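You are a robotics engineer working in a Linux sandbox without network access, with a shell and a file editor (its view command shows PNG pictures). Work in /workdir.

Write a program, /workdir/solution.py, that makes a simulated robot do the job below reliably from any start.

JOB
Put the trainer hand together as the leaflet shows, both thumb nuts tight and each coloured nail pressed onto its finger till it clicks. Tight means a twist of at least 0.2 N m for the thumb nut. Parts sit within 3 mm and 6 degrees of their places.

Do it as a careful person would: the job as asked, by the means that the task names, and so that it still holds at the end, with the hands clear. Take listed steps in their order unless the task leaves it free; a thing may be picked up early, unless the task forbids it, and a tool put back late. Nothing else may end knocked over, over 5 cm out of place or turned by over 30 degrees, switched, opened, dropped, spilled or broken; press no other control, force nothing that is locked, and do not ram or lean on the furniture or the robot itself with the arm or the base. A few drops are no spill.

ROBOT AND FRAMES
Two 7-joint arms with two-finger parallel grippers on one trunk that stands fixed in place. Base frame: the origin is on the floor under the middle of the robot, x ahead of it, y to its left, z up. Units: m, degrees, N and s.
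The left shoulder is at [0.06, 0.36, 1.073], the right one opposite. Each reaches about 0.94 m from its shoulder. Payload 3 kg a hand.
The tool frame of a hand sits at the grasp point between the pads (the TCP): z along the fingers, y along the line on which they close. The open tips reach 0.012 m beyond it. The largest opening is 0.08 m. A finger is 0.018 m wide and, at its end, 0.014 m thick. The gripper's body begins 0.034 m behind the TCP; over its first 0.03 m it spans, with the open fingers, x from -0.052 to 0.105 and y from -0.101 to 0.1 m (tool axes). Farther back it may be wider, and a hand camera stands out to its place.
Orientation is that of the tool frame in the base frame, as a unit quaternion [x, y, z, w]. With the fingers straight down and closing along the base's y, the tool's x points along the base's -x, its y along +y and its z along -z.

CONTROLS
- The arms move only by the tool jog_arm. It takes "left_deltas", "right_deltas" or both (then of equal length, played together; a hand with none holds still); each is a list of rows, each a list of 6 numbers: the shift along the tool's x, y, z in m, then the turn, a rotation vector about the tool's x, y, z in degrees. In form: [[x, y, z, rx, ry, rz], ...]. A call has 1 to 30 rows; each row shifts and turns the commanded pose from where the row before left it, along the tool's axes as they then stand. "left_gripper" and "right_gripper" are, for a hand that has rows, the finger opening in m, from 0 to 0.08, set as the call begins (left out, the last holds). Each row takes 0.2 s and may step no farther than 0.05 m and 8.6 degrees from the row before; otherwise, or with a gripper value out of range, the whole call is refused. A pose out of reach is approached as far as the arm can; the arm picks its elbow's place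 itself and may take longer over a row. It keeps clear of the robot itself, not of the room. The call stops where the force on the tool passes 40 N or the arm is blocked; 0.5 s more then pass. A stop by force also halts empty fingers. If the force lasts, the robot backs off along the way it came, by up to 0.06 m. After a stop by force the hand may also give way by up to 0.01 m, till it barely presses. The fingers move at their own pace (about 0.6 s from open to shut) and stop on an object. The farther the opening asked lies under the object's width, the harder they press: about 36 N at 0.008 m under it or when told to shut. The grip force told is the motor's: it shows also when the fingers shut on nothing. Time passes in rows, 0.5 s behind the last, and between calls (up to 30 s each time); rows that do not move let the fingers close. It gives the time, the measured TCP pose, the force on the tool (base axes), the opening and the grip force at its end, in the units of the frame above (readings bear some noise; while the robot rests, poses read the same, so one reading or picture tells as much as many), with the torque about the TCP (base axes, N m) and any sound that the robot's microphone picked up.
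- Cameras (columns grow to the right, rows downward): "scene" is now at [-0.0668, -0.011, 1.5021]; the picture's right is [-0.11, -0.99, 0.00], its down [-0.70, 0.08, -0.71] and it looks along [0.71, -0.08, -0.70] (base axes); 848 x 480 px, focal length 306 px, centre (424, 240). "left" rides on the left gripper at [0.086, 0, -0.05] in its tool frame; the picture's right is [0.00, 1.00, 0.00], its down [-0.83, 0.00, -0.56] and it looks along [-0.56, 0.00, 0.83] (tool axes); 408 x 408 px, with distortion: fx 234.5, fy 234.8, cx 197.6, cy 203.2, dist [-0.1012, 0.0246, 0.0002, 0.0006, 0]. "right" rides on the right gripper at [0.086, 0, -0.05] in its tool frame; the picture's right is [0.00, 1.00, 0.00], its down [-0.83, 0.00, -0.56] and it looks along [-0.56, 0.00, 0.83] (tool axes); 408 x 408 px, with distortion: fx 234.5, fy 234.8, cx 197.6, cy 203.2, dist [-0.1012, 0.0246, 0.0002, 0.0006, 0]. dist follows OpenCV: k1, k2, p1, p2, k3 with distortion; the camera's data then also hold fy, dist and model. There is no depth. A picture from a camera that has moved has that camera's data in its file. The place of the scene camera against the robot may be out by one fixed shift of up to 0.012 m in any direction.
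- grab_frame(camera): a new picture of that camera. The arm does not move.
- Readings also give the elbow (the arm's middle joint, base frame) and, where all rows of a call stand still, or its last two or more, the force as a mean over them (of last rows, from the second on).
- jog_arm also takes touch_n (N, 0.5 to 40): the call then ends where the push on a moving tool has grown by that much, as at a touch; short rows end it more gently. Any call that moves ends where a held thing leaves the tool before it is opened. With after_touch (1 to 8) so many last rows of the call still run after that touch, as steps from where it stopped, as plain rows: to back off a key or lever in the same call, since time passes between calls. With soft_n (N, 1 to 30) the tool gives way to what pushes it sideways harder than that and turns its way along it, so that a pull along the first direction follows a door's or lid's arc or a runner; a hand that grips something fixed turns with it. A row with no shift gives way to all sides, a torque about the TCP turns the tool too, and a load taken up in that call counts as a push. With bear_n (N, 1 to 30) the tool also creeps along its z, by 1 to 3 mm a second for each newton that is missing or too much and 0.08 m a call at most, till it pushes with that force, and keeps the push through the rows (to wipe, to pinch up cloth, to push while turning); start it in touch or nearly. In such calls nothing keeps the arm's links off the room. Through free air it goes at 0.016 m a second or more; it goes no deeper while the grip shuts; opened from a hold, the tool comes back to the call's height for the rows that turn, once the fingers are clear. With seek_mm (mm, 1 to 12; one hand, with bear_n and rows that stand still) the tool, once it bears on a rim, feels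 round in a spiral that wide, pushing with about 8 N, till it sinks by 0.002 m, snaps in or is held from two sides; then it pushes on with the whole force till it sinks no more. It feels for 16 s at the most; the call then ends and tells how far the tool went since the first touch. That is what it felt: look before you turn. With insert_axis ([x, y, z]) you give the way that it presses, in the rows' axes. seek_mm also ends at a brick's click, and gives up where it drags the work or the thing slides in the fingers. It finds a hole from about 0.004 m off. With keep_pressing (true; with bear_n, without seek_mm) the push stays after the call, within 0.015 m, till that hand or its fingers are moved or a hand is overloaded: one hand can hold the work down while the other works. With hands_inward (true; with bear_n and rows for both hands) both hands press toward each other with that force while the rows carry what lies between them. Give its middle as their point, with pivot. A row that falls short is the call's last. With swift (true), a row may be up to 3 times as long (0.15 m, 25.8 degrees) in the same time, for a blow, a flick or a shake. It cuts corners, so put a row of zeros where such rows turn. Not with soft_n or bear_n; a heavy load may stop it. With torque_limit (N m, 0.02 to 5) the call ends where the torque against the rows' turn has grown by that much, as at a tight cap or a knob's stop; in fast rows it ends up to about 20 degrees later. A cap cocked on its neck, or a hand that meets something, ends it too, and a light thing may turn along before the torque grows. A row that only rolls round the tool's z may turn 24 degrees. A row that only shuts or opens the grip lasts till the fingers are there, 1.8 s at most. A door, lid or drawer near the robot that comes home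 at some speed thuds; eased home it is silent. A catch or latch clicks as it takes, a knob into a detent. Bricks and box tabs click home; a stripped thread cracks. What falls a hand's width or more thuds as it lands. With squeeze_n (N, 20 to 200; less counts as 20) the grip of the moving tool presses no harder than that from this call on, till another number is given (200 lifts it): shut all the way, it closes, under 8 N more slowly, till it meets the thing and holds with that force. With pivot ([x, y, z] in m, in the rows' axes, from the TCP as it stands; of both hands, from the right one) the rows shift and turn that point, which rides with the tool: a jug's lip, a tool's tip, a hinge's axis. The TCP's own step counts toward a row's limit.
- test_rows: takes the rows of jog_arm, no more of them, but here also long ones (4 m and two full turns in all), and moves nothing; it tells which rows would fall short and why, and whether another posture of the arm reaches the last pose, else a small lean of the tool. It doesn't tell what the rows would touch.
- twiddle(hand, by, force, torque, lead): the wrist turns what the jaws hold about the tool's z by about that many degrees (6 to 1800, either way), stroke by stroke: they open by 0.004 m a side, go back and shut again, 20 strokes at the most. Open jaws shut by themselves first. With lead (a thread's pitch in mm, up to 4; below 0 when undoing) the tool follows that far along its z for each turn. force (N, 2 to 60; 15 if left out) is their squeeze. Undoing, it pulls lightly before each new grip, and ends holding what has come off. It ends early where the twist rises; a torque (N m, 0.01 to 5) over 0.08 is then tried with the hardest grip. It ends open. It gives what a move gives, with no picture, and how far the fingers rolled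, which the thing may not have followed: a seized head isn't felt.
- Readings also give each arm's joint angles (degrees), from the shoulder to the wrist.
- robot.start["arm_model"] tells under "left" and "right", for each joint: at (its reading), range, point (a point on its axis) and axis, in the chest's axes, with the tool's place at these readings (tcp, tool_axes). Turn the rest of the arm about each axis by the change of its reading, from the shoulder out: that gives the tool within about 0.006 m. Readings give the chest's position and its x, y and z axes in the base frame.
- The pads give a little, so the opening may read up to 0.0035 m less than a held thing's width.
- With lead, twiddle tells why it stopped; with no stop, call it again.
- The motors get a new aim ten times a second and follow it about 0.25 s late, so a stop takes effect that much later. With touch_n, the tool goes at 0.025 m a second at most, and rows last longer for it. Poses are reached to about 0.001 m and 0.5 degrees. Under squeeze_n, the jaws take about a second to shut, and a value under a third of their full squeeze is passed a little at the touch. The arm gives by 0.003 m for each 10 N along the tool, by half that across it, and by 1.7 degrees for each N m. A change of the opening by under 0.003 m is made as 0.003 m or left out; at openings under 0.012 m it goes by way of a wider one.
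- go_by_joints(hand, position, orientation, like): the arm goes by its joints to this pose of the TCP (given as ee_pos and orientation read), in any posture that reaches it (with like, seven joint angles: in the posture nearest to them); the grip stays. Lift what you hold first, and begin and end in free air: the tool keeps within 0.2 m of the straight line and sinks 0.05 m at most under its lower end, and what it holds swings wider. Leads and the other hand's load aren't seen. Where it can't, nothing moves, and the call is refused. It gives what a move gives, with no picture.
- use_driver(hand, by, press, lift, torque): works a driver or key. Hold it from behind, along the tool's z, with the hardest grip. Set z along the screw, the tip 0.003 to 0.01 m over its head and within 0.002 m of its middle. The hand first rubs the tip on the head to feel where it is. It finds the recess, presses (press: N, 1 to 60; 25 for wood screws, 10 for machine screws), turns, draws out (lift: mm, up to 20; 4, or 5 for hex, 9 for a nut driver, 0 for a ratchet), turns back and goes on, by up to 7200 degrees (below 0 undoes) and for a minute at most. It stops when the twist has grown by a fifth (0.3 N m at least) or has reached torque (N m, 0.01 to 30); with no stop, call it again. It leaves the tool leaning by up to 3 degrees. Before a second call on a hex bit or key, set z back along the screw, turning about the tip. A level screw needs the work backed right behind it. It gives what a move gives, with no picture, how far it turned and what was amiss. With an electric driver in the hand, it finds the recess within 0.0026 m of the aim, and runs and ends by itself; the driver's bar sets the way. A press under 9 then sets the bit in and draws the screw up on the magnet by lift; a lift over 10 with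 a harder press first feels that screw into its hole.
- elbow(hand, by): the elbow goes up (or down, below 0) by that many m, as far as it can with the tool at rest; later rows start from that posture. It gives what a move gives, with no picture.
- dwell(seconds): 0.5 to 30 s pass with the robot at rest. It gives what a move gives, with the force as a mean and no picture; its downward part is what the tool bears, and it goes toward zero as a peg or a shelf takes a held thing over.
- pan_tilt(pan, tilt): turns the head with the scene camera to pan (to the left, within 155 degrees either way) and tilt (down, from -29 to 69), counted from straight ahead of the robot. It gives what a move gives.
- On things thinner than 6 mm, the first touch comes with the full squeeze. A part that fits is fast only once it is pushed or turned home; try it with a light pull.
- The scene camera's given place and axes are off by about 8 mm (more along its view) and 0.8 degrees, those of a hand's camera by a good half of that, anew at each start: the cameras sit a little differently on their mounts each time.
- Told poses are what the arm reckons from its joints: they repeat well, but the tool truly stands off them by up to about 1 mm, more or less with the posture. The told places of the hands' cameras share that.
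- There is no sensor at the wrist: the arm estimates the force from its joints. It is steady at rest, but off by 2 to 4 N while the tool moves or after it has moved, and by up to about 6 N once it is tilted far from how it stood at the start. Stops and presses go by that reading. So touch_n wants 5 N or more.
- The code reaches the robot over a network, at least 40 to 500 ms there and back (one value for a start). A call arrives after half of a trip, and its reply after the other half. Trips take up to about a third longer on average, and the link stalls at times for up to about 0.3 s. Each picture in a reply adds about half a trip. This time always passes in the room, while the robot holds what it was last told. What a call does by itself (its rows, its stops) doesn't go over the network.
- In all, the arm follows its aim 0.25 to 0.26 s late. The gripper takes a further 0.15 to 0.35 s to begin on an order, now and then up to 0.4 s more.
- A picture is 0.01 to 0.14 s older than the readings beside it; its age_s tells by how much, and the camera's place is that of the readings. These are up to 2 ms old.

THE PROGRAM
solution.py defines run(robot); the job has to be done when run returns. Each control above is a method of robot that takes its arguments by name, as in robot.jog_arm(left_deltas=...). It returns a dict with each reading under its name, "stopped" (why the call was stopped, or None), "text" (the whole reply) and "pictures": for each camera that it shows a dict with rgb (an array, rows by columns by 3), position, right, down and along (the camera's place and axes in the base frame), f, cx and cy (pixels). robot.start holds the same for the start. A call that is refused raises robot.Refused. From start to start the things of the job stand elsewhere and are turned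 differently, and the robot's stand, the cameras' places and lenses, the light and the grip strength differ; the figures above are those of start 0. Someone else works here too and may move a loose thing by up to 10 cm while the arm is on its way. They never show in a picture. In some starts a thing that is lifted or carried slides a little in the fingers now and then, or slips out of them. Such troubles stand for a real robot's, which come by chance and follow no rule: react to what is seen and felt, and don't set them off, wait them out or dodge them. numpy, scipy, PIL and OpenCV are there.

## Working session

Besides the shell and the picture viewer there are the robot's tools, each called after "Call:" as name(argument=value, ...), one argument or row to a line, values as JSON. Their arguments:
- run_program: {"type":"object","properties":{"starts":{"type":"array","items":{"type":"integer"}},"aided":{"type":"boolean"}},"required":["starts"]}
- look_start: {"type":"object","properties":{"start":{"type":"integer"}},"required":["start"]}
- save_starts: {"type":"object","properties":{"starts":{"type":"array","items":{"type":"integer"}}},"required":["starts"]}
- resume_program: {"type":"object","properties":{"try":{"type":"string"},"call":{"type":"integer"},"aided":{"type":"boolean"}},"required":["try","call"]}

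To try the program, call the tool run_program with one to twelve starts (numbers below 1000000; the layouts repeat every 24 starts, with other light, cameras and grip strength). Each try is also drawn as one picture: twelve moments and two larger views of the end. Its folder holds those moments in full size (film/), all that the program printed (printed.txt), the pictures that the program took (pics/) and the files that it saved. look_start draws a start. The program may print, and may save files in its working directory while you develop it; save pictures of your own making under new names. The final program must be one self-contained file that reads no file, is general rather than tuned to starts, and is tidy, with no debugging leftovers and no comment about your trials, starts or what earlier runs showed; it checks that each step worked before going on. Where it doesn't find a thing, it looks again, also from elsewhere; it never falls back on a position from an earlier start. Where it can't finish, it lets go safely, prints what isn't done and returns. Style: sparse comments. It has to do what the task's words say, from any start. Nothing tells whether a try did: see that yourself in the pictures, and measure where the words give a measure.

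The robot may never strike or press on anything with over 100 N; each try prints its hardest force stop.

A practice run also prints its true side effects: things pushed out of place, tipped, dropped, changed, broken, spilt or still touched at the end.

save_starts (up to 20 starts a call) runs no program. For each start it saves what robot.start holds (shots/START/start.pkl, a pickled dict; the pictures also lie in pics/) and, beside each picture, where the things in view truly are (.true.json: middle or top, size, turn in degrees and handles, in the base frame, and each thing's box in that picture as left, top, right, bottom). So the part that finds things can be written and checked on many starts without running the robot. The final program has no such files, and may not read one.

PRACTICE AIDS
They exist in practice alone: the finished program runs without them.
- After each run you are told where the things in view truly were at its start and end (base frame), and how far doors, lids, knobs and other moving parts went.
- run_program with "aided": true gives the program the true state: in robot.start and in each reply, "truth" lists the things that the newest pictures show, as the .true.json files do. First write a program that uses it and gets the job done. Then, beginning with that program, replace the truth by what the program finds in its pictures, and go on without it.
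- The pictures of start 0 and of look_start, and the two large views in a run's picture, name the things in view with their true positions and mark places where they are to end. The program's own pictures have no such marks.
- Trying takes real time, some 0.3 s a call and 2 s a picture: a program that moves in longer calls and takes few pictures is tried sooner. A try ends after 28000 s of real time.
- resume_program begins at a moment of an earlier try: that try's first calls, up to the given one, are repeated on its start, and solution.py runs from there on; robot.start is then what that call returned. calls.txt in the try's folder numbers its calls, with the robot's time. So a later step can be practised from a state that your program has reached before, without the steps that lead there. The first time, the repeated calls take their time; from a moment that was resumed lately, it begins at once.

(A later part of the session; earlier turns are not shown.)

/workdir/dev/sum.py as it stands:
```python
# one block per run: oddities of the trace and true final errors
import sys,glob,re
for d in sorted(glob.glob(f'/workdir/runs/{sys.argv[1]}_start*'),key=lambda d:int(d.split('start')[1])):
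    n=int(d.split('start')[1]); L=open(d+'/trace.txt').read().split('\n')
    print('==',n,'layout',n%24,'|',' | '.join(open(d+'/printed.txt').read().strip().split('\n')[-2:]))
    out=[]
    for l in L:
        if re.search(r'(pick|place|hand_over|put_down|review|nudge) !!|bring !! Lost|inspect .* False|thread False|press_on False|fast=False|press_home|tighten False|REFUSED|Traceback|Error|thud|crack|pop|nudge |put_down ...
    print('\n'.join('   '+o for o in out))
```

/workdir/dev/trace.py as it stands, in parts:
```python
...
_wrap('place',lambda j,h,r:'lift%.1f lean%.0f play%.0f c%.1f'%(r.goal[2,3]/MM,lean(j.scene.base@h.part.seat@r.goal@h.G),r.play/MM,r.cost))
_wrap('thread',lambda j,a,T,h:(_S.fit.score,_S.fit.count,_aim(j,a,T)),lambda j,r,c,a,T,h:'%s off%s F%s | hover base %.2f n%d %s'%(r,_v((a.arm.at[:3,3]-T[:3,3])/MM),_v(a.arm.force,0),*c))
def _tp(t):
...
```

Call:
run_program(
  starts=[1,6,9,10,11,13,15,18,21,22,64,68],
  aided=true,
)

```text
start 1: the program ran to its end; ended at 1293 s after 731 calls; force stops 0; side effects: none; picture: runs/039_start1/film.png
truly, at the start (base frame, m): trainer hand base middle [0.738, 0.029, 0.777], turned -70.0 degrees; hand cushion middle [0.83, 0.218, 0.76], turned -90.0 degrees; trainer palm middle [0.828, 0.307, 0.766], turned -90.0 degrees; trainer hand back middle [0.828, 0.408, 0.76], turned -90.0 degrees; wrist cuff middle [0.716, 0.373, 0.758], turned 81.0 degrees; trainer thumb middle [0.814, -0.32, 0.762], turned -86.0 degrees; trainer medium finger middle [0.877, -0.295, 0.756], turned 11.0 degrees; trainer long finger middle [0.809, -0.22, 0.763], turned -86.0 degrees; trainer medium finger middle [0.818, -0.37, 0.763], turned -86.0 degrees; trainer short finger middle [0.811, -0.27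, 0.762], turned -86.0 degrees; thumb nut middle [0.713, 0.294, 0.755], turned 84.0 degrees; thumb nut middle [0.675, 0.465, 0.749], turned 34.0 degrees; purple trainer nail middle [0.703, -0.277, 0.763], turned -86.0 degrees; red trainer nail middle [0.709, -0.377, 0.763], turned -86.0 degrees; teal trainer nail middle [0.697, -0.178, 0.763], turned -86.0 degrees; yellow trainer nail middle [0.7, -0.227, 0.763], turned -86.0 degrees
truly, at the end (base frame, m): trainer hand base middle [0.698, 0.037, 0.777], turned -70.0 degrees; hand cushion middle [0.749, 0.043, 0.759], turned -70.0 degrees; trainer palm middle [0.747, 0.048, 0.775], turned -71.0 degrees; trainer hand back middle [0.746, 0.047, 0.791], turned -69.0 degrees; wrist cuff middle [0.784, 0.056, 0.791], turned -70.0 degrees; trainer thumb middle [0.698, 0.101, 0.781], turned -129.0 degrees; trainer medium finger middle [0.674, -0.001, 0.781], turned -62.0 degrees; trainer long finger middle [0.656, 0.026, 0.781], turned -76.0 degrees; trainer medium finger middle [0.655, 0.058, 0.781], turned -90.0 degrees; trainer short finger middle [0.692, -0.024, 0.781], turned -47.0 degrees; thumb nut middle [0.732, 0.036, 0.803], turned 36.0 degrees; thumb nut middle [0.785, 0.055, 0.808], turned 16.0 degrees; purple trainer nail middle [0.675, 0.119, 0.788], turned -131.0 degrees; red trainer nail middle [0.619, 0.058, 0.788], turned -92.0 degrees; teal trainer nail middle [0.614, 0.015, 0.788], turned -75.0 degrees; yellow trainer nail middle [0.641, -0.018, 0.788], turned -64.0 degrees
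The trainer hand is together.
sim 1293 s, cpu 119 s, calls 731

start 6: the program ran to its end; ended at 1719 s after 809 calls; force stops 0; side effects: hand nail2 on the floor; picture: runs/039_start6/film.png
truly, at the start (base frame, m): trainer hand base middle [0.768, -0.025, 0.777], turned -82.0 degrees; hand cushion middle [0.837, 0.165, 0.76], turned -87.0 degrees; trainer palm middle [0.83, 0.254, 0.766], turned -87.0 degrees; trainer hand back middle [0.825, 0.355, 0.76], turned -87.0 degrees; wrist cuff middle [0.653, 0.334, 0.755], turned -2.0 degrees; trainer thumb middle [0.639, -0.411, 0.748], turned 144.0 degrees; trainer medium finger middle [0.81, -0.21, 0.763], turned -90.0 degrees; trainer long finger middle [0.797, -0.256, 0.763], turned 104.0 degrees; trainer medium finger middle [0.796, -0.416, 0.763], turned -81.0 degrees; trainer short finger middle [0.758, -0.33, 0.756], turned 166.0 degrees; thumb nut middle [0.66, 0.248, 0.749], turned -176.0 degrees; thumb nut middle [0.708, 0.288, 0.755], turned 151.0 degrees; purple trainer nail middle [0.701, -0.31, 0.763], turned -90.0 degrees; red trainer nail middle [0.701, -0.41, 0.763], turned -90.0 degrees; teal trainer nail middle [0.701, -0.21, 0.763], turned -90.0 degrees; yellow trainer nail middle [0.701, -0.26, 0.763], turned -90.0 degrees
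truly, at the end (base frame, m): trainer hand base middle [0.683, -0.031, 0.777], turned -82.0 degrees; hand cushion middle [0.735, -0.036, 0.759], turned -82.0 degrees; trainer palm middle [0.734, -0.031, 0.775], turned -82.0 degrees; trainer hand back middle [0.733, -0.031, 0.791], turned -82.0 degrees; wrist cuff middle [0.773, -0.03, 0.791], turned 99.0 degrees; trainer thumb middle [0.696, 0.03, 0.781], turned -140.0 degrees; trainer medium finger middle [0.652, -0.064, 0.781], turned -74.0 degrees; trainer long finger middle [0.641, -0.034, 0.781], turned -88.0 degrees; trainer medium finger middle [0.645, -0.003, 0.781], turned -104.0 degrees; trainer short finger middle [0.666, -0.09, 0.781], turned -61.0 degrees; thumb nut middle [0.717, -0.039, 0.803], turned 110.0 degrees; thumb nut middle [0.772, -0.03, 0.808], turned 143.0 degrees; purple trainer nail middle [0.677, 0.052, 0.788], turned -140.0 degrees; red trainer nail middle [0.61, 0.006, 0.788], turned -103.0 degrees; yellow trainer nail middle [0.617, -0.075, 0.788], turned -75.0 degrees; blue trainer nail middle [0.641, -0.104, 0.788], turned -59.0 degrees
truly, parts that move: pink mailer right front ear turns from 90 (shut) to 0 (open) degrees: -0 at the start, -0 to -0 on the way, -0 at the end; pink mailer front wall turns from 90 (shut) to 0 (open) degrees: 0 at the start, 0 to 0 on the way, 0 at the end; pink mailer left front ear turns from 90 (shut) to 0 (open) degrees: -0 at the start, -0 to -0 on the way, -0 at the end
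the teal nail is nowhere to be seen
the teal nail is nowhere to be seen
the teal nail is nowhere to be seen
Not done: teal nail
sim 1719 s, cpu 224 s, calls 809

start 9: the program ran to its end; ended at 1357 s after 713 calls; force stops 0; side effects: none; picture: runs/039_start9/film.png
truly, at the start (base frame, m): trainer hand base middle [0.752, 0.114, 0.777], turned -88.0 degrees; hand cushion middle [0.83, 0.268, 0.76], turned -90.0 degrees; trainer palm middle [0.828, 0.357, 0.766], turned -90.0 degrees; trainer hand back middle [0.828, 0.458, 0.76], turned -90.0 degrees; wrist cuff middle [0.665, 0.518, 0.75], turned 52.0 degrees; trainer thumb middle [0.813, -0.281, 0.762], turned -91.0 degrees; trainer medium finger middle [0.772, -0.357, 0.755], turned 39.0 degrees; trainer long finger middle [0.83, -0.194, 0.763], turned 91.0 degrees; trainer medium finger middle [0.64, -0.238, 0.748], turned 152.0 degrees; trainer short finger middle [0.8, -0.24, 0.763], turned 88.0 degrees; thumb nut middle [0.66, 0.442, 0.751], turned -75.0 degrees; thumb nut middle [0.653, 0.292, 0.747], turned 175.0 degrees; purple trainer nail middle [0.706, -0.229, 0.763], turned -91.0 degrees; red trainer nail middle [0.704, -0.329, 0.763], turned -91.0 degrees; teal trainer nail middle [0.707, -0.129, 0.763], turned -91.0 degrees; yellow trainer nail middle [0.707, -0.179, 0.763], turned -91.0 degrees
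truly, at the end (base frame, m): trainer hand base middle [0.675, 0.037, 0.777], turned -88.0 degrees; hand cushion middle [0.726, 0.026, 0.759], turned -88.0 degrees; trainer palm middle [0.725, 0.031, 0.775], turned -87.0 degrees; trainer hand back middle [0.725, 0.032, 0.791], turned -88.0 degrees; wrist cuff middle [0.763, 0.028, 0.791], turned 92.0 degrees; trainer thumb middle [0.694, 0.098, 0.781], turned -149.0 degrees; trainer medium finger middle [0.64, 0.008, 0.781], turned -82.0 degrees; trainer long finger middle [0.632, 0.039, 0.781], turned -96.0 degrees; trainer medium finger middle [0.64, 0.07, 0.781], turned -112.0 degrees; trainer short finger middle [0.651, -0.02, 0.781], turned -69.0 degrees; thumb nut middle [0.763, 0.028, 0.808], turned 133.0 degrees; thumb nut middle [0.707, 0.026, 0.803], turned 85.0 degrees; red trainer nail middle [0.606, 0.083, 0.788], turned -113.0 degrees; teal trainer nail middle [0.588, 0.044, 0.788], turned -97.0 degrees; yellow trainer nail middle [0.604, 0.004, 0.788], turned -84.0 degrees; blue trainer nail middle [0.625, -0.03, 0.788], turned -71.0 degrees
truly, parts that move: pink mailer front wall turns from 90 (shut) to 0 (open) degrees: 0 at the start, 0 to 0 on the way, 0 at the end; pink mailer right front ear turns from 90 (shut) to 0 (open) degrees: -0 at the start, -0 to -0 on the way, -0 at the end; pink mailer left front ear turns from 90 (shut) to 0 (open) degrees: -0 at the start, -0 to -0 on the way, -0 at the end
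The trainer hand is together.
sim 1357 s, cpu 93 s, calls 713

start 10: the program ran to its end; ended at 1556 s after 704 calls; force stops 0; side effects: none; picture: runs/039_start10/film.png
truly, at the start (base frame, m): trainer hand base middle [0.779, -0.02, 0.777], turned -89.0 degrees; hand cushion middle [0.824, 0.188, 0.76], turned -90.0 degrees; trainer palm middle [0.822, 0.277, 0.766], turned -90.0 degrees; trainer hand back middle [0.821, 0.378, 0.76], turned -90.0 degrees; wrist cuff middle [0.721, 0.419, 0.755], turned -134.0 degrees; trainer thumb middle [0.813, -0.358, 0.762], turned -88.0 degrees; trainer medium finger middle [0.9, -0.456, 0.748], turned -97.0 degrees; trainer long finger middle [0.789, -0.238, 0.762], turned -150.0 degrees; trainer medium finger middle [0.815, -0.408, 0.763], turned -88.0 degrees; trainer short finger middle [0.641, -0.364, 0.752], turned 121.0 degrees; thumb nut middle [0.913, 0.217, 0.747], turned 7.0 degrees; thumb nut middle [0.731, 0.239, 0.755], turned 5.0 degrees; purple trainer nail middle [0.703, -0.311, 0.763], turned -88.0 degrees; red trainer nail middle [0.706, -0.411, 0.763], turned -88.0 degrees; teal trainer nail middle [0.7, -0.211, 0.763], turned -88.0 degrees; yellow trainer nail middle [0.702, -0.261, 0.763], turned -88.0 degrees
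truly, at the end (base frame, m): trainer hand base middle [0.673, 0.025, 0.777], turned -89.0 degrees; hand cushion middle [0.724, 0.015, 0.759], turned -89.0 degrees; trainer palm middle [0.723, 0.02, 0.775], turned -89.0 degrees; trainer hand back middle [0.723, 0.019, 0.791], turned -88.0 degrees; wrist cuff middle [0.761, 0.016, 0.791], turned -88.0 degrees; trainer thumb middle [0.693, 0.086, 0.781], turned -149.0 degrees; trainer medium finger middle [0.637, -0.003, 0.781], turned -82.0 degrees; trainer long finger middle [0.629, 0.028, 0.781], turned -96.0 degrees; trainer medium finger middle [0.638, 0.059, 0.781], turned -111.0 degrees; trainer short finger middle [0.648, -0.03, 0.781], turned -68.0 degrees; thumb nut middle [0.761, 0.015, 0.808], turned 17.0 degrees; thumb nut middle [0.705, 0.014, 0.803], turned -18.0 degrees; purple trainer nail middle [0.678, 0.111, 0.788], turned -149.0 degrees; red trainer nail middle [0.604, 0.071, 0.788], turned -111.0 degrees; teal trainer nail middle [0.586, 0.032, 0.788], turned -95.0 degrees; yellow trainer nail middle [0.601, -0.008, 0.788], turned -84.0 degrees
the part slipped out of the grip
The trainer hand is together.
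sim 1555 s, cpu 95 s, calls 704

start 11: the program ran to its end; ended at 1342 s after 690 calls; force stops 0; side effects: none; picture: runs/039_start11/film.png
truly, at the start (base frame, m): trainer hand base middle [0.762, 0.028, 0.777], turned -111.0 degrees; hand cushion middle [0.828, 0.223, 0.76], turned -87.0 degrees; trainer palm middle [0.821, 0.312, 0.766], turned -87.0 degrees; trainer hand back middle [0.815, 0.413, 0.76], turned -87.0 degrees; wrist cuff middle [0.655, 0.388, 0.755], turned -57.0 degrees; trainer thumb middle [0.81, -0.323, 0.759], turned -71.0 degrees; trainer medium finger middle [0.764, -0.163, 0.763], turned 102.0 degrees; trainer long finger middle [0.765, -0.219, 0.763], turned -94.0 degrees; trainer medium finger middle [0.753, -0.368, 0.763], turned -94.0 degrees; trainer short finger middle [0.76, -0.269, 0.762], turned -94.0 degrees; thumb nut middle [0.727, 0.424, 0.755], turned -67.0 degrees; thumb nut middle [0.656, 0.253, 0.751], turned -74.0 degrees; purple trainer nail middle [0.652, -0.26, 0.763], turned -94.0 degrees; red trainer nail middle [0.645, -0.36, 0.763], turned -94.0 degrees; teal trainer nail middle [0.66, -0.161, 0.763], turned -94.0 degrees; yellow trainer nail middle [0.656, -0.211, 0.763], turned -94.0 degrees
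truly, at the end (base frame, m): trainer hand base middle [0.699, 0.009, 0.777], turned -111.0 degrees; hand cushion middle [0.742, -0.022, 0.759], turned -111.0 degrees; trainer palm middle [0.744, -0.016, 0.775], turned -111.0 degrees; trainer hand back middle [0.743, -0.015, 0.791], turned -112.0 degrees; wrist cuff middle [0.778, -0.036, 0.791], turned -112.0 degrees; trainer thumb middle [0.741, 0.057, 0.781], turned -172.0 degrees; trainer medium finger middle [0.656, -0.003, 0.781], turned -106.0 degrees; trainer long finger middle [0.661, 0.029, 0.781], turned -119.0 degrees; trainer medium finger middle [0.68, 0.053, 0.781], turned -132.0 degrees; trainer short finger middle [0.655, -0.033, 0.781], turned -92.0 degrees; thumb nut middle [0.725, -0.014, 0.803], turned -98.0 degrees; thumb nut middle [0.777, -0.035, 0.808], turned 51.0 degrees; purple trainer nail middle [0.737, 0.086, 0.788], turned -172.0 degrees; red trainer nail middle [0.654, 0.077, 0.788], turned -135.0 degrees; teal trainer nail middle [0.623, 0.05, 0.788], turned -122.0 degrees; blue trainer nail middle [0.626, -0.032, 0.788], turned -92.0 degrees
truly, parts that move: pink mailer front wall turns from 90 (shut) to 0 (open) degrees: 0 at the start, 0 to 0 on the way, 0 at the end; pink mailer right front ear turns from 90 (shut) to 0 (open) degrees: -0 at the start, -0 to -0 on the way, -0 at the end; nail bar stool seat turns from 0 (shut) to 360 (open) degrees: 0 at the start, 0 to 0 on the way, 0 at the end; pink mailer left front ear turns from 90 (shut) to 0 (open) degrees: -0 at the start, -0 to -0 on the way, -0 at the end
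The trainer hand is together.
sim 1342 s, cpu 98 s, calls 690

start 13: the program ran to its end; ended at 1343 s after 663 calls; force stops 0; side effects: none; picture: runs/039_start13/film.png
truly, at the start (base frame, m): trainer hand base middle [0.739, 0.034, 0.777], turned -91.0 degrees; hand cushion middle [0.83, 0.218, 0.76], turned -90.0 degrees; trainer palm middle [0.828, 0.307, 0.766], turned -90.0 degrees; trainer hand back middle [0.828, 0.408, 0.76], turned -90.0 degrees; wrist cuff middle [0.657, 0.308, 0.755], turned 163.0 degrees; trainer thumb middle [0.81, -0.31, 0.762], turned -90.0 degrees; trainer medium finger middle [0.851, -0.126, 0.755], turned 34.0 degrees; trainer long finger middle [0.811, -0.21, 0.763], turned -90.0 degrees; trainer medium finger middle [0.652, -0.315, 0.748], turned 177.0 degrees; trainer short finger middle [0.809, -0.26, 0.762], turned -90.0 degrees; thumb nut middle [0.653, 0.389, 0.747], turned 162.0 degrees; thumb nut middle [0.737, 0.371, 0.755], turned -26.0 degrees; purple trainer nail middle [0.701, -0.26, 0.763], turned -90.0 degrees; red trainer nail middle [0.701, -0.36, 0.763], turned -90.0 degrees; teal trainer nail middle [0.701, -0.16, 0.763], turned -90.0 degrees; yellow trainer nail middle [0.701, -0.21, 0.763], turned -90.0 degrees
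truly, at the end (base frame, m): trainer hand base middle [0.674, 0.031, 0.777], turned -91.0 degrees; hand cushion middle [0.724, 0.018, 0.759], turned -91.0 degrees; trainer palm middle [0.724, 0.024, 0.775], turned -90.0 degrees; trainer hand back middle [0.722, 0.024, 0.791], turned -90.0 degrees; wrist cuff middle [0.762, 0.018, 0.791], turned -90.0 degrees; trainer thumb middle [0.696, 0.09, 0.781], turned -152.0 degrees; trainer medium finger middle [0.637, 0.004, 0.781], turned -84.0 degrees; trainer long finger middle [0.631, 0.035, 0.781], turned -98.0 degrees; trainer medium finger middle [0.64, 0.064, 0.781], turned -111.0 degrees; trainer short finger middle [0.648, -0.025, 0.781], turned -69.0 degrees; thumb nut middle [0.706, 0.018, 0.803], turned 83.0 degrees; thumb nut middle [0.762, 0.018, 0.808], turned -63.0 degrees; purple trainer nail middle [0.683, 0.116, 0.788], turned -151.0 degrees; red trainer nail middle [0.606, 0.078, 0.788], turned -112.0 degrees; teal trainer nail middle [0.588, 0.041, 0.788], turned -97.0 degrees; yellow trainer nail middle [0.601, 0.001, 0.788], turned -84.0 degrees
truly, parts that move: pink mailer front wall turns from 90 (shut) to 0 (open) degrees: 0 at the start, 0 to 0 on the way, 0 at the end; pink mailer right front ear turns from 90 (shut) to 0 (open) degrees: -0 at the start, -0 to -0 on the way, -0 at the end; pink mailer left front ear turns from 90 (shut) to 0 (open) degrees: -0 at the start, -0 to -0 on the way, -0 at the end; nail bar stool seat turns from 0 (shut) to 360 (open) degrees: 0 at the start, 0 to 0 on the way, 0 at the end
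The trainer hand is together.
sim 1343 s, cpu 113 s, calls 663

start 15: the program ran to its end; ended at 1223 s after 672 calls; force stops 0; side effects: none; picture: runs/039_start15/film.png
truly, at the start (base frame, m): trainer hand base middle [0.782, -0.001, 0.777], turned -90.0 degrees; hand cushion middle [0.8, 0.172, 0.76], turned -91.0 degrees; trainer palm middle [0.801, 0.261, 0.766], turned -91.0 degrees; trainer hand back middle [0.803, 0.362, 0.76], turned -91.0 degrees; wrist cuff middle [0.667, 0.413, 0.755], turned -154.0 degrees; trainer thumb middle [0.725, -0.349, 0.762], turned -86.0 degrees; trainer medium finger middle [0.695, -0.181, 0.762], turned 57.0 degrees; trainer long finger middle [0.72, -0.249, 0.763], turned -86.0 degrees; trainer medium finger middle [0.729, -0.398, 0.763], turned -86.0 degrees; trainer short finger middle [0.722, -0.299, 0.762], turned -86.0 degrees; thumb nut middle [0.665, 0.165, 0.755], turned -21.0 degrees; thumb nut middle [0.683, 0.329, 0.755], turned -49.0 degrees; purple trainer nail middle [0.614, -0.306, 0.763], turned -86.0 degrees; red trainer nail middle [0.62, -0.405, 0.763], turned -86.0 degrees; teal trainer nail middle [0.607, -0.206, 0.763], turned -86.0 degrees; yellow trainer nail middle [0.611, -0.256, 0.763], turned -86.0 degrees
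truly, at the end (base frame, m): trainer hand base middle [0.673, -0.003, 0.777], turned -91.0 degrees; hand cushion middle [0.723, -0.015, 0.759], turned -91.0 degrees; trainer palm middle [0.723, -0.01, 0.775], turned -91.0 degrees; trainer hand back middle [0.723, -0.01, 0.791], turned -91.0 degrees; wrist cuff middle [0.76, -0.016, 0.791], turned -91.0 degrees; trainer thumb middle [0.696, 0.057, 0.781], turned -151.0 degrees; trainer medium finger middle [0.637, -0.029, 0.781], turned -83.0 degrees; trainer long finger middle [0.63, 0.002, 0.781], turned -97.0 degrees; trainer medium finger middle [0.64, 0.033, 0.781], turned -112.0 degrees; trainer short finger middle [0.647, -0.058, 0.781], turned -69.0 degrees; thumb nut middle [0.761, -0.015, 0.808], turned -75.0 degrees; thumb nut middle [0.705, -0.015, 0.803], turned -85.0 degrees; purple trainer nail middle [0.681, 0.083, 0.788], turned -150.0 degrees; red trainer nail middle [0.606, 0.046, 0.788], turned -110.0 degrees; teal trainer nail middle [0.587, 0.007, 0.788], turned -98.0 degrees; yellow trainer nail middle [0.601, -0.034, 0.788], turned -83.0 degrees
The trainer hand is together.
sim 1223 s, cpu 97 s, calls 672

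start 18: the program ran to its end; ended at 1447 s after 709 calls; force stops 0; side effects: none; picture: runs/039_start18/film.png
truly, at the start (base frame, m): trainer hand base middle [0.763, -0.021, 0.777], turned -88.0 degrees; hand cushion middle [0.838, 0.214, 0.76], turned -87.0 degrees; trainer palm middle [0.831, 0.303, 0.766], turned -87.0 degrees; trainer hand back middle [0.825, 0.404, 0.76], turned -87.0 degrees; wrist cuff middle [0.696, 0.37, 0.758], turned 38.0 degrees; trainer thumb middle [0.81, -0.36, 0.762], turned -90.0 degrees; trainer medium finger middle [0.833, -0.13, 0.748], turned -90.0 degrees; trainer long finger middle [0.811, -0.26, 0.763], turned -90.0 degrees; trainer medium finger middle [0.803, -0.4, 0.763], turned 95.0 degrees; trainer short finger middle [0.647, -0.29, 0.748], turned 170.0 degrees; thumb nut middle [0.664, 0.222, 0.75], turned -8.0 degrees; thumb nut middle [0.68, 0.299, 0.755], turned -87.0 degrees; purple trainer nail middle [0.701, -0.31, 0.763], turned -90.0 degrees; red trainer nail middle [0.701, -0.41, 0.763], turned -90.0 degrees; teal trainer nail middle [0.701, -0.21, 0.763], turned -90.0 degrees; yellow trainer nail middle [0.701, -0.26, 0.763], turned -90.0 degrees
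truly, at the end (base frame, m): trainer hand base middle [0.673, 0.021, 0.777], turned -89.0 degrees; hand cushion middle [0.724, 0.01, 0.759], turned -89.0 degrees; trainer palm middle [0.723, 0.016, 0.775], turned -89.0 degrees; trainer hand back middle [0.722, 0.015, 0.791], turned -89.0 degrees; wrist cuff middle [0.761, 0.012, 0.791], turned 91.0 degrees; trainer thumb middle [0.693, 0.082, 0.781], turned -148.0 degrees; trainer medium finger middle [0.638, 0.054, 0.781], turned -109.0 degrees; trainer long finger middle [0.63, 0.024, 0.781], turned -94.0 degrees; trainer medium finger middle [0.637, -0.006, 0.781], turned -81.0 degrees; trainer short finger middle [0.648, -0.034, 0.781], turned -66.0 degrees; thumb nut middle [0.761, 0.011, 0.808], turned 76.0 degrees; thumb nut middle [0.705, 0.01, 0.803], turned -145.0 degrees; red trainer nail middle [0.604, 0.066, 0.788], turned -109.0 degrees; teal trainer nail middle [0.586, 0.027, 0.788], turned -94.0 degrees; yellow trainer nail middle [0.601, -0.012, 0.788], turned -83.0 degrees; blue trainer nail middle [0.621, -0.045, 0.788], turned -67.0 degrees
truly, parts that move: pink mailer front wall turns from 90 (shut) to 0 (open) degrees: 0 at the start, 0 to 0 on the way, 0 at the end; pink mailer right front ear turns from 90 (shut) to 0 (open) degrees: -0 at the start, -0 to -0 on the way, -0 at the end; pink mailer left front ear turns from 90 (shut) to 0 (open) degrees: -0 at the start, -0 to -0 on the way, -0 at the end; nail bar stool seat turns from 0 (shut) to 360 (open) degrees: 0 at the start, 0 to 0 on the way, 0 at the end
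The trainer hand is together.
sim 1447 s, cpu 94 s, calls 709

start 21: the program ran to its end; ended at 1423 s after 748 calls; force stops 0; side effects: none; picture: runs/039_start21/film.png
truly, at the start (base frame, m): trainer hand base middle [0.742, 0.026, 0.777], turned -91.0 degrees; hand cushion middle [0.83, 0.218, 0.76], turned -90.0 degrees; trainer palm middle [0.828, 0.307, 0.766], turned -90.0 degrees; trainer hand back middle [0.828, 0.408, 0.76], turned -90.0 degrees; wrist cuff middle [0.727, 0.428, 0.758], turned -17.0 degrees; trainer thumb middle [0.638, -0.286, 0.748], turned -154.0 degrees; trainer medium finger middle [0.71, -0.106, 0.749], turned 176.0 degrees; trainer long finger middle [0.789, -0.229, 0.762], turned 77.0 degrees; trainer medium finger middle [0.8, -0.366, 0.763], turned -94.0 degrees; trainer short finger middle [0.79, -0.296, 0.763], turned 132.0 degrees; thumb nut middle [0.675, 0.291, 0.755], turned 113.0 degrees; thumb nut middle [0.652, 0.401, 0.747], turned 9.0 degrees; purple trainer nail middle [0.698, -0.259, 0.763], turned -94.0 degrees; red trainer nail middle [0.691, -0.359, 0.763], turned -94.0 degrees; teal trainer nail middle [0.704, -0.16, 0.763], turned -94.0 degrees; yellow trainer nail middle [0.701, -0.21, 0.763], turned -94.0 degrees
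truly, at the end (base frame, m): trainer hand base middle [0.667, 0.029, 0.777], turned -89.0 degrees; hand cushion middle [0.717, 0.018, 0.759], turned -90.0 degrees; trainer palm middle [0.717, 0.023, 0.775], turned -88.0 degrees; trainer hand back middle [0.717, 0.023, 0.791], turned -89.0 degrees; wrist cuff middle [0.755, 0.018, 0.791], turned -88.0 degrees; trainer thumb middle [0.686, 0.089, 0.781], turned -148.0 degrees; trainer medium finger middle [0.631, 0.0, 0.781], turned -82.0 degrees; trainer long finger middle [0.624, 0.032, 0.781], turned -97.0 degrees; trainer medium finger middle [0.632, 0.063, 0.781], turned -111.0 degrees; trainer short finger middle [0.642, -0.027, 0.781], turned -68.0 degrees; thumb nut middle [0.699, 0.018, 0.803], turned 86.0 degrees; thumb nut middle [0.755, 0.019, 0.808], turned -62.0 degrees; purple trainer nail middle [0.671, 0.114, 0.788], turned -148.0 degrees; red trainer nail middle [0.598, 0.075, 0.788], turned -109.0 degrees; teal trainer nail middle [0.581, 0.037, 0.788], turned -93.0 degrees; yellow trainer nail middle [0.595, -0.004, 0.788], turned -82.0 degrees
truly, parts that move: pink mailer front wall turns from 90 (shut) to 0 (open) degrees: 0 at the start, 0 to 0 on the way, 0 at the end; pink mailer right front ear turns from 90 (shut) to 0 (open) degrees: -0 at the start, -0 to -0 on the way, -0 at the end; pink mailer left front ear turns from 90 (shut) to 0 (open) degrees: -0 at the start, -0 to -0 on the way, -0 at the end
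The trainer hand is together.
sim 1423 s, cpu 116 s, calls 748

start 22: the program ran to its end; ended at 1282 s after 757 calls; force stops 0; side effects: none; picture: runs/039_start22/film.png
truly, at the start (base frame, m): trainer hand base middle [0.774, -0.008, 0.777], turned -101.0 degrees; hand cushion middle [0.831, 0.162, 0.76], turned -90.0 degrees; trainer palm middle [0.829, 0.251, 0.766], turned -90.0 degrees; trainer hand back middle [0.83, 0.352, 0.76], turned -90.0 degrees; wrist cuff middle [0.677, 0.407, 0.755], turned -76.0 degrees; trainer thumb middle [0.64, -0.357, 0.748], turned -11.0 degrees; trainer medium finger middle [0.886, -0.338, 0.755], turned -161.0 degrees; trainer long finger middle [0.736, -0.291, 0.756], turned 176.0 degrees; trainer medium finger middle [0.819, -0.379, 0.763], turned -146.0 degrees; trainer short finger middle [0.806, -0.289, 0.762], turned -139.0 degrees; thumb nut middle [0.741, 0.315, 0.755], turned 145.0 degrees; thumb nut middle [0.693, 0.175, 0.755], turned -63.0 degrees; purple trainer nail middle [0.694, -0.3, 0.763], turned -89.0 degrees; red trainer nail middle [0.695, -0.4, 0.763], turned -89.0 degrees; teal trainer nail middle [0.693, -0.2, 0.763], turned -89.0 degrees; yellow trainer nail middle [0.693, -0.25, 0.763], turned -89.0 degrees
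truly, at the end (base frame, m): trainer hand base middle [0.692, -0.013, 0.777], turned -101.0 degrees; hand cushion middle [0.739, -0.034, 0.759], turned -101.0 degrees; trainer palm middle [0.74, -0.029, 0.775], turned -101.0 degrees; trainer hand back middle [0.738, -0.029, 0.791], turned -100.0 degrees; wrist cuff middle [0.776, -0.041, 0.791], turned -100.0 degrees; trainer thumb middle [0.725, 0.042, 0.781], turned -161.0 degrees; trainer medium finger middle [0.652, -0.032, 0.781], turned -94.0 degrees; trainer long finger middle [0.651, 0.0, 0.781], turned -108.0 degrees; trainer medium finger middle [0.665, 0.027, 0.781], turned -121.0 degrees; trainer short finger middle [0.655, -0.062, 0.781], turned -78.0 degrees; thumb nut middle [0.721, -0.03, 0.803], turned 124.0 degrees; thumb nut middle [0.776, -0.041, 0.808], turned -59.0 degrees; purple trainer nail middle [0.715, 0.069, 0.788], turned -159.0 degrees; red trainer nail middle [0.634, 0.046, 0.788], turned -121.0 degrees; teal trainer nail middle [0.61, 0.014, 0.788], turned -111.0 degrees; yellow trainer nail middle [0.615, -0.03, 0.788], turned -93.0 degrees
the cushion has moved
the jaws shut badly on the thumb
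The trainer hand is together.
sim 1282 s, cpu 108 s, calls 757

start 64: the program ran to its end; ended at 1464 s after 771 calls; force stops 0; side effects: none; picture: runs/039_start64/film.png
truly, at the start (base frame, m): trainer hand base middle [0.748, -0.017, 0.777], turned -95.0 degrees; hand cushion middle [0.83, 0.161, 0.76], turned -92.0 degrees; trainer palm middle [0.831, 0.25, 0.766], turned -92.0 degrees; trainer hand back middle [0.835, 0.351, 0.76], turned -92.0 degrees; wrist cuff middle [0.659, 0.278, 0.755], turned 7.0 degrees; trainer thumb middle [0.831, -0.347, 0.762], turned -86.0 degrees; trainer medium finger middle [0.728, -0.138, 0.747], turned -94.0 degrees; trainer long finger middle [0.811, -0.26, 0.763], turned -90.0 degrees; trainer medium finger middle [0.81, -0.41, 0.763], turned -90.0 degrees; trainer short finger middle [0.638, -0.259, 0.752], turned 124.0 degrees; thumb nut middle [0.675, 0.227, 0.755], turned 48.0 degrees; thumb nut middle [0.666, 0.398, 0.75], turned 154.0 degrees; purple trainer nail middle [0.701, -0.31, 0.763], turned -90.0 degrees; red trainer nail middle [0.701, -0.41, 0.763], turned -90.0 degrees; teal trainer nail middle [0.701, -0.21, 0.763], turned -90.0 degrees; yellow trainer nail middle [0.701, -0.26, 0.763], turned -90.0 degrees
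truly, at the end (base frame, m): trainer hand base middle [0.679, -0.007, 0.777], turned -95.0 degrees; hand cushion middle [0.728, -0.023, 0.759], turned -96.0 degrees; trainer palm middle [0.728, -0.018, 0.775], turned -96.0 degrees; trainer hand back middle [0.727, -0.017, 0.791], turned -95.0 degrees; wrist cuff middle [0.766, -0.026, 0.791], turned 85.0 degrees; trainer thumb middle [0.706, 0.051, 0.781], turned -156.0 degrees; trainer medium finger middle [0.641, -0.031, 0.781], turned -88.0 degrees; trainer long finger middle [0.636, 0.002, 0.781], turned -102.0 degrees; trainer medium finger middle [0.649, 0.031, 0.781], turned -116.0 degrees; trainer short finger middle [0.647, -0.059, 0.781], turned -73.0 degrees; thumb nut middle [0.709, -0.022, 0.803], turned 2.0 degrees; thumb nut middle [0.765, -0.027, 0.808], turned -53.0 degrees; purple trainer nail middle [0.694, 0.078, 0.788], turned -153.0 degrees; red trainer nail middle [0.616, 0.047, 0.788], turned -115.0 degrees; teal trainer nail middle [0.594, 0.011, 0.788], turned -105.0 degrees; yellow trainer nail middle [0.604, -0.032, 0.788], turned -87.0 degrees
truly, parts that move: pink mailer front wall turns from 90 (shut) to 0 (open) degrees: 0 at the start, 0 to 0 on the way, 0 at the end; pink mailer right front ear turns from 90 (shut) to 0 (open) degrees: -0 at the start, -0 to -0 on the way, -0 at the end; pink mailer left front ear turns from 90 (shut) to 0 (open) degrees: -0 at the start, -0 to -0 on the way, -0 at the end; nail bar stool seat turns from 0 (shut) to 360 (open) degrees: 0 at the start, 0 to 0 on the way, 0 at the end
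The trainer hand is together.
sim 1464 s, cpu 118 s, calls 771

start 68: the program ran to its end; ended at 1271 s after 720 calls; force stops 0; side effects: none; picture: runs/039_start68/film.png
truly, at the start (base frame, m): trainer hand base middle [0.769, -0.083, 0.777], turned -78.0 degrees; hand cushion middle [0.821, 0.16, 0.76], turned -87.0 degrees; trainer palm middle [0.814, 0.249, 0.766], turned -87.0 degrees; trainer hand back middle [0.808, 0.35, 0.76], turned -87.0 degrees; wrist cuff middle [0.653, 0.134, 0.755], turned 35.0 degrees; trainer thumb middle [0.857, -0.459, 0.759], turned -77.0 degrees; trainer medium finger middle [0.808, -0.262, 0.763], turned -92.0 degrees; trainer long finger middle [0.807, -0.312, 0.763], turned -92.0 degrees; trainer medium finger middle [0.64, -0.277, 0.748], turned 24.0 degrees; trainer short finger middle [0.804, -0.362, 0.762], turned -92.0 degrees; thumb nut middle [0.652, 0.285, 0.755], turned -42.0 degrees; thumb nut middle [0.724, 0.187, 0.755], turned -108.0 degrees; purple trainer nail middle [0.696, -0.359, 0.763], turned -92.0 degrees; red trainer nail middle [0.693, -0.459, 0.763], turned -92.0 degrees; teal trainer nail middle [0.7, -0.259, 0.763], turned -92.0 degrees; yellow trainer nail middle [0.698, -0.309, 0.763], turned -92.0 degrees
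truly, at the end (base frame, m): trainer hand base middle [0.693, -0.063, 0.777], turned -78.0 degrees; hand cushion middle [0.745, -0.064, 0.759], turned -78.0 degrees; trainer palm middle [0.743, -0.059, 0.775], turned -77.0 degrees; trainer hand back middle [0.742, -0.059, 0.791], turned -77.0 degrees; wrist cuff middle [0.781, -0.055, 0.791], turned -77.0 degrees; trainer thumb middle [0.702, 0.0, 0.781], turned -139.0 degrees; trainer medium finger middle [0.664, -0.097, 0.781], turned -71.0 degrees; trainer long finger middle [0.65, -0.068, 0.781], turned -85.0 degrees; trainer medium finger middle [0.653, -0.037, 0.781], turned -99.0 degrees; trainer short finger middle [0.679, -0.123, 0.781], turned -57.0 degrees; thumb nut middle [0.727, -0.068, 0.803], turned -75.0 degrees; thumb nut middle [0.782, -0.056, 0.808], turned -115.0 degrees; purple trainer nail middle [0.683, 0.022, 0.788], turned -141.0 degrees; red trainer nail middle [0.617, -0.032, 0.788], turned -100.0 degrees; teal trainer nail middle [0.607, -0.072, 0.788], turned -84.0 degrees; yellow trainer nail middle [0.63, -0.109, 0.788], turned -73.0 degrees
The trainer hand is together.
sim 1271 s, cpu 94 s, calls 720
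```

```bash
cd /workdir; python3 dev/fin.py 039 | cut -c4-; sed -n '/mount teal/,$p' runs/039_start6/trace.txt | head -32 | sed 's/ \+/ /g' | cut -c1-190
```

```text
_start1 15 worst index finger 2.6 | bad: [('index finger', 2.6, -0.2, 1.0, 0.0, 3.0)] ['index OFF@452', 'thumb OFF@499', 'thumb on@543', 'index on@543', 'thumb OFF@603', 'index OFF@603', 'thumb on@687', 'index on@687']
_start6 16 worst little finger 3.3 | bad: [('little finger', 3.3, -0.2, 0.0, 0.0, 3.3), ('middle finger', 3.1, -0.2, 1.0, 0.0, 3.0), ('ring finger', 2.7, -0.2, 1.0, 0.0, 2.6), ('blue nail', 2.8, 0.4, 2.0, 0.0, 2.7), ('teal nail', 2.8, 1.4, 5.0, 0.0, 2.5), ('yellow nail', 3.0, 0.4, 0.0, 0.0, 3.0)] []
_start9 16 worst red nail 2.7 | bad: [('red nail', 2.7, 0.4, -4.0, 0.0, 2.4)] []
_start10 15 worst little finger 2.8 | bad: [('little finger', 2.8, -0.2, 0.0, 0.0, 2.8)] []
_start11 16 worst red nail 3.2 | bad: [('palm', 2.9, 0.3, 0.0, 0.0, 2.9), ('cuff', 3.1, 1.5, -1.0, 0.0, 0.0), ('teal nail', 2.8, 0.4, -4.0, 0.0, 2.5), ('red nail', 3.2, 0.4, -3.0, 0.0, 3.0), ('yellow nail', 3.1, 0.4, -5.0, 0.0, 2.8)] []
_start13 16 worst little finger 3.3 | bad: [('little finger', 3.3, -0.2, 1.0, 0.0, 3.1), ('blue nail', 2.8, 0.4, 0.0, 0.0, 2.8)] []
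_start15 15 worst little finger 3.3 | bad: [('little finger', 3.3, -0.2, 1.0, 0.0, 3.2), ('index finger', 2.7, -0.2, 0.0, 0.0, 2.7), ('ring finger', 2.8, -0.2, 1.0, 0.0, 3.1)] ['littl OFF@468', 'littl on@582']
_start18 16 worst little finger 2.8 | bad: [('little finger', 2.8, -0.2, 2.0, 0.0, 3.1)] []
_start21 16 worst little finger 2.4 | bad: [] []
_start22 15 worst ring finger 2.9 | bad: [('ring finger', 2.9, -0.2, 0.0, 0.0, 2.9), ('teal nail', 2.7, 0.4, -3.0, 0.0, 2.5)] ['thumb OFF@246', 'thumb on@431', 'thumb OFF@474', 'thumb on@492']
_start64 16 worst index finger 2.9 | bad: [('index finger', 2.9, -0.2, 0.0, 0.0, 2.9)] ['thumb OFF@403', 'thumb on@443']
_start68 15 worst yellow nail 2.7 | bad: [('ring finger', 2.7, -0.2, -0.0, 0.0, 2.7), ('yellow nail', 2.7, 0.4, -2.0, 0.0, 2.7)] []
 507 1149 mount teal nail
 511 1154 inspect teal nail True score0.92 n117 area347 err(-0.2,0.2,0.7) yaw0.4 tilt 3/0 at(701,-210,764) gap0.35
 511 1154 pick teal nail r G(2,0,9) lean3/0 open12 room8.0 c0.5
 515 1158 grasp look score0.94 n146 corr(-0.0,-0.5,0.0)
 518 1164 grasp gap15.1 F(-0,2,1)
 519 1165 place lift5.5 lean0 play6 c1.0
 524 1170 look_in_hand score0.51/0.51/0.44 n28 moved(-0.0,-0.2,-0.0)(0.0,0.0,-0.2) err(-1.1,0.6,-0.2) yaw0.8 tilt 0/2
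 524 1170 track_host True v2 score0.67 n313 d(-0.4,-0.2,-0.9)-0.2 err(0.3,-0.2,-0.7) yaw0.1 tilt 0/0
 527 1175 poise off(-0.0,0.4,0.5) miss(-1.4,0.5)
 533 1181 track_base True score0.54 n633 err(0.8,0.3,0.0) yaw0.6 tilt 0/0
 533 1181 track_host True v2 score0.42 n214 d(0.2,0.5,0.9)0.2 err(-0.7,-0.2,0.3) yaw0.2 tilt 0/0
 533 1181 inspect teal nail True err(0.1,0.3,0.5) yaw0.4 tilt 0/0 seat(0.4,1.9,0.5,4.7) rel(0.1,-0.4,1.9)(0.3,0.4,4.1) TRUE(1.0,0.1,1.6) y4 t0
 533 1181 pick teal nail r G(2,0,10) lean0/0 open12 room2.0 c1.2
 537 1186 grasp look score0.95 n146 corr(-0.1,-0.1,0.0)
 540 1191 grasp gap15.0 F(-2,3,0)
 541 1193 place lift5.5 lean0 play6 c1.7
 546 1198 look_in_hand score0.54/0.55/0.52 n29 moved(0.0,-0.1,-0.0)(-0.0,0.2,-0.2) err(-0.6,0.4,-0.5) yaw-0.1 tilt 0/0
 546 1198 track_host True v2 score0.66 n310 d(-0.2,-0.1,-0.7)0.1 err(-0.5,0.0,-0.4) yaw0.3 tilt 0/0
 548 1201 poise off(0.3,0.2,-0.0) miss(-0.4,0.4)
 549 1202 ~ jog_arm {} None HEARD thud F (-2,1,1) z60.5 gap21.0 []
 554 1207 track_base True score0.56 n646 err(0.9,0.3,0.0) yaw0.7 tilt 0/0
 554 1207 inspect teal nail False score0.00 n118 area-372 true (212,-11,3)t179
 558 1213 track_base True score0.53 n595 err(1.2,0.7,0.0) yaw0.7 tilt 0/0
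 558 1213 inspect teal nail False score0.00 n117 area-382 true (212,-11,3)t179
 596 1296 mount !! Lost the teal nail is nowhere to be seen
 596 1296 mount red nail
 600 1325 inspect red nail True score0.92 n118 area325 err(-0.9,-0.3,0.5) yaw0.2 tilt 1/0 at(701,-410,763) gap0.31
 604 1331 track_base True score0.62 n587 err(1.2,-0.1,0.0) yaw0.6 tilt 0/0
 604 1331 pick red nail r G(2,0,9) lean1/0 open12 room8.7 c0.3
 608 1338 grasp look score0.95 n146 corr(-0.1,-0.0,-0.0)
 611 1343 grasp gap15.1 F(-2,1,2)
 612 1345 place lift5.5 lean0 play6 c0.9
```

```bash
cd /workdir && sed -i 's/|press_home|/|press_home False|/' dev/sum.py; python3 dev/sum.py 039 110 | sed 's/ | sim.*//; s/The trainer hand is together.//; s/hover base//'
```

```text
== 1 layout 1 | 
   210 318 thread False off(-0.3,0.4,9.8) F(1,1,-1) |  0.81 n150 miss(-3.3,-2.0)
   219 326 thread False off(-0.2,0.9,9.3) F(1,2,-1) |  0.83 n165 miss(-2.9,-2.5)
   228 335 thread False off(-0.4,0.2,2.8) F(-1,2,-0) |  0.85 n172 miss(-1.8,-0.2)
   236 342 thread False off(0.8,0.6,2.7) F(-0,2,3) |  0.84 n170 miss(-4.8,0.3)
   243 372 put_down at(590,-125,747)
   278 419 inspect ring finger False score0.04 n399 area-1081 true (844,-252,756)t0 (657,58,781)t0
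   282 425 inspect ring finger False score0.00 n410 area-1497 true (844,-252,756)t0 (657,58,781)t0
== 6 layout 6 | Not done: teal nail
   288 486 inspect cuff False score0.28 n322 area101 true (615,410,750)t0
   292 492 inspect cuff False score0.00 n401 area-1861 true (615,410,750)t0
   549 1202 ~ jog_arm {} None HEARD thud F (-2,1,1) z60.5 gap21.0 []
   554 1207 inspect teal nail False score0.00 n118 area-372 true (212,-11,3)t179
   558 1213 inspect teal nail False score0.00 n117 area-382 true (212,-11,3)t179
== 9 layout 9 | 
   152 257 thread False off(0.6,0.2,5.1) F(-1,1,-1) |  0.78 n362 miss(-3.1,-0.4)
   161 267 thread False off(0.6,0.5,6.0) F(-1,1,-1) |  0.79 n359 miss(-3.9,0.1)
   170 276 thread False off(0.3,0.3,5.5) F(-2,2,-1) |  0.79 n355 miss(-1.3,0.4)
   179 285 thread False off(0.8,-0.4,5.8) F(-2,0,-1) |  0.79 n352 miss(-4.0,1.3)
   185 298 put_down at(630,-125,747)
   205 324 thread False off(0.1,-0.1,6.5) F(-3,1,0) |  0.79 n362 miss(-1.7,0.7)
   214 333 thread False off(0.6,-0.3,7.4) F(-1,1,-1) |  0.78 n351 miss(-1.9,1.1)
== 10 layout 10 | 
   525 1272 place !! Trouble the part slipped out of the grip
   550 1325 hand_over red nail l G(12,0,9) lean-1/0 open-15 room0.0 c7.1
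   555 1344 put_down at(610,175,743)
== 11 layout 11 | 
   120 222 put_down at(610,175,747)
== 13 layout 13 | 
   231 407 put_down at(610,-150,747)
== 15 layout 15 | 

== 18 layout 18 | 

== 21 layout 21 | 
   218 349 nudge ring finger r shift(9,8,0) lean0 c0.1
   226 366 nudge ring finger r shift(-1,-14,-0) lean0 c0.3
   234 380 nudge ring finger r shift(-50,3,0) lean0 c0.1
   243 402 nudge ring finger r shift(-9,-8,0) lean0 c0.1
== 22 layout 22 | 
   69 133 pick !! Trouble the cushion has moved
   133 210 pick !! Trouble the jaws shut badly on the thumb
   138 215 inspect thumb False score0.00 n364 area-1412 true (610,-312,748)t0
   142 221 inspect thumb False score0.00 n351 area-1398 true (610,-312,748)t0
   252 357 nudge ring finger r shift(-25,-0,0) lean24 c5.0
   276 397 thread False off(-0.3,0.5,2.5) F(-2,-1,4) |  0.85 n242 miss(-3.1,-1.1)
   285 404 thread False off(-0.0,0.5,3.0) F(-0,-0,2) |  0.85 n252 miss(-3.5,-1.9)
== 64 layout 16 | 
   234 393 hand_over ring finger l G(60,0,14) lean-1/0 open-18 room0.0 c2.7
   240 429 put_down at(590,-175,747)
   266 469 thread False off(-0.3,-0.7,1.7) F(-4,2,3) |  0.80 n205 miss(-1.4,-0.8)
   274 477 thread False off(-0.1,-0.7,2.0) F(-4,2,4) |  0.79 n206 miss(-2.0,-0.6)
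   336 549 inspect cuff False score0.00 n382 area-1947 true (632,341,750)t0
   340 554 inspect cuff False score0.00 n399 area-1871 true (632,341,750)t0
== 68 layout 20 | 
   255 383 thread False off(-0.2,-0.1,6.7) F(-1,1,0) |  0.79 n261 miss(-2.9,0.5)
   265 394 thread False off(0.1,-0.0,6.6) F(-2,-1,2) |  0.82 n252 miss(-2.6,0.7)
```

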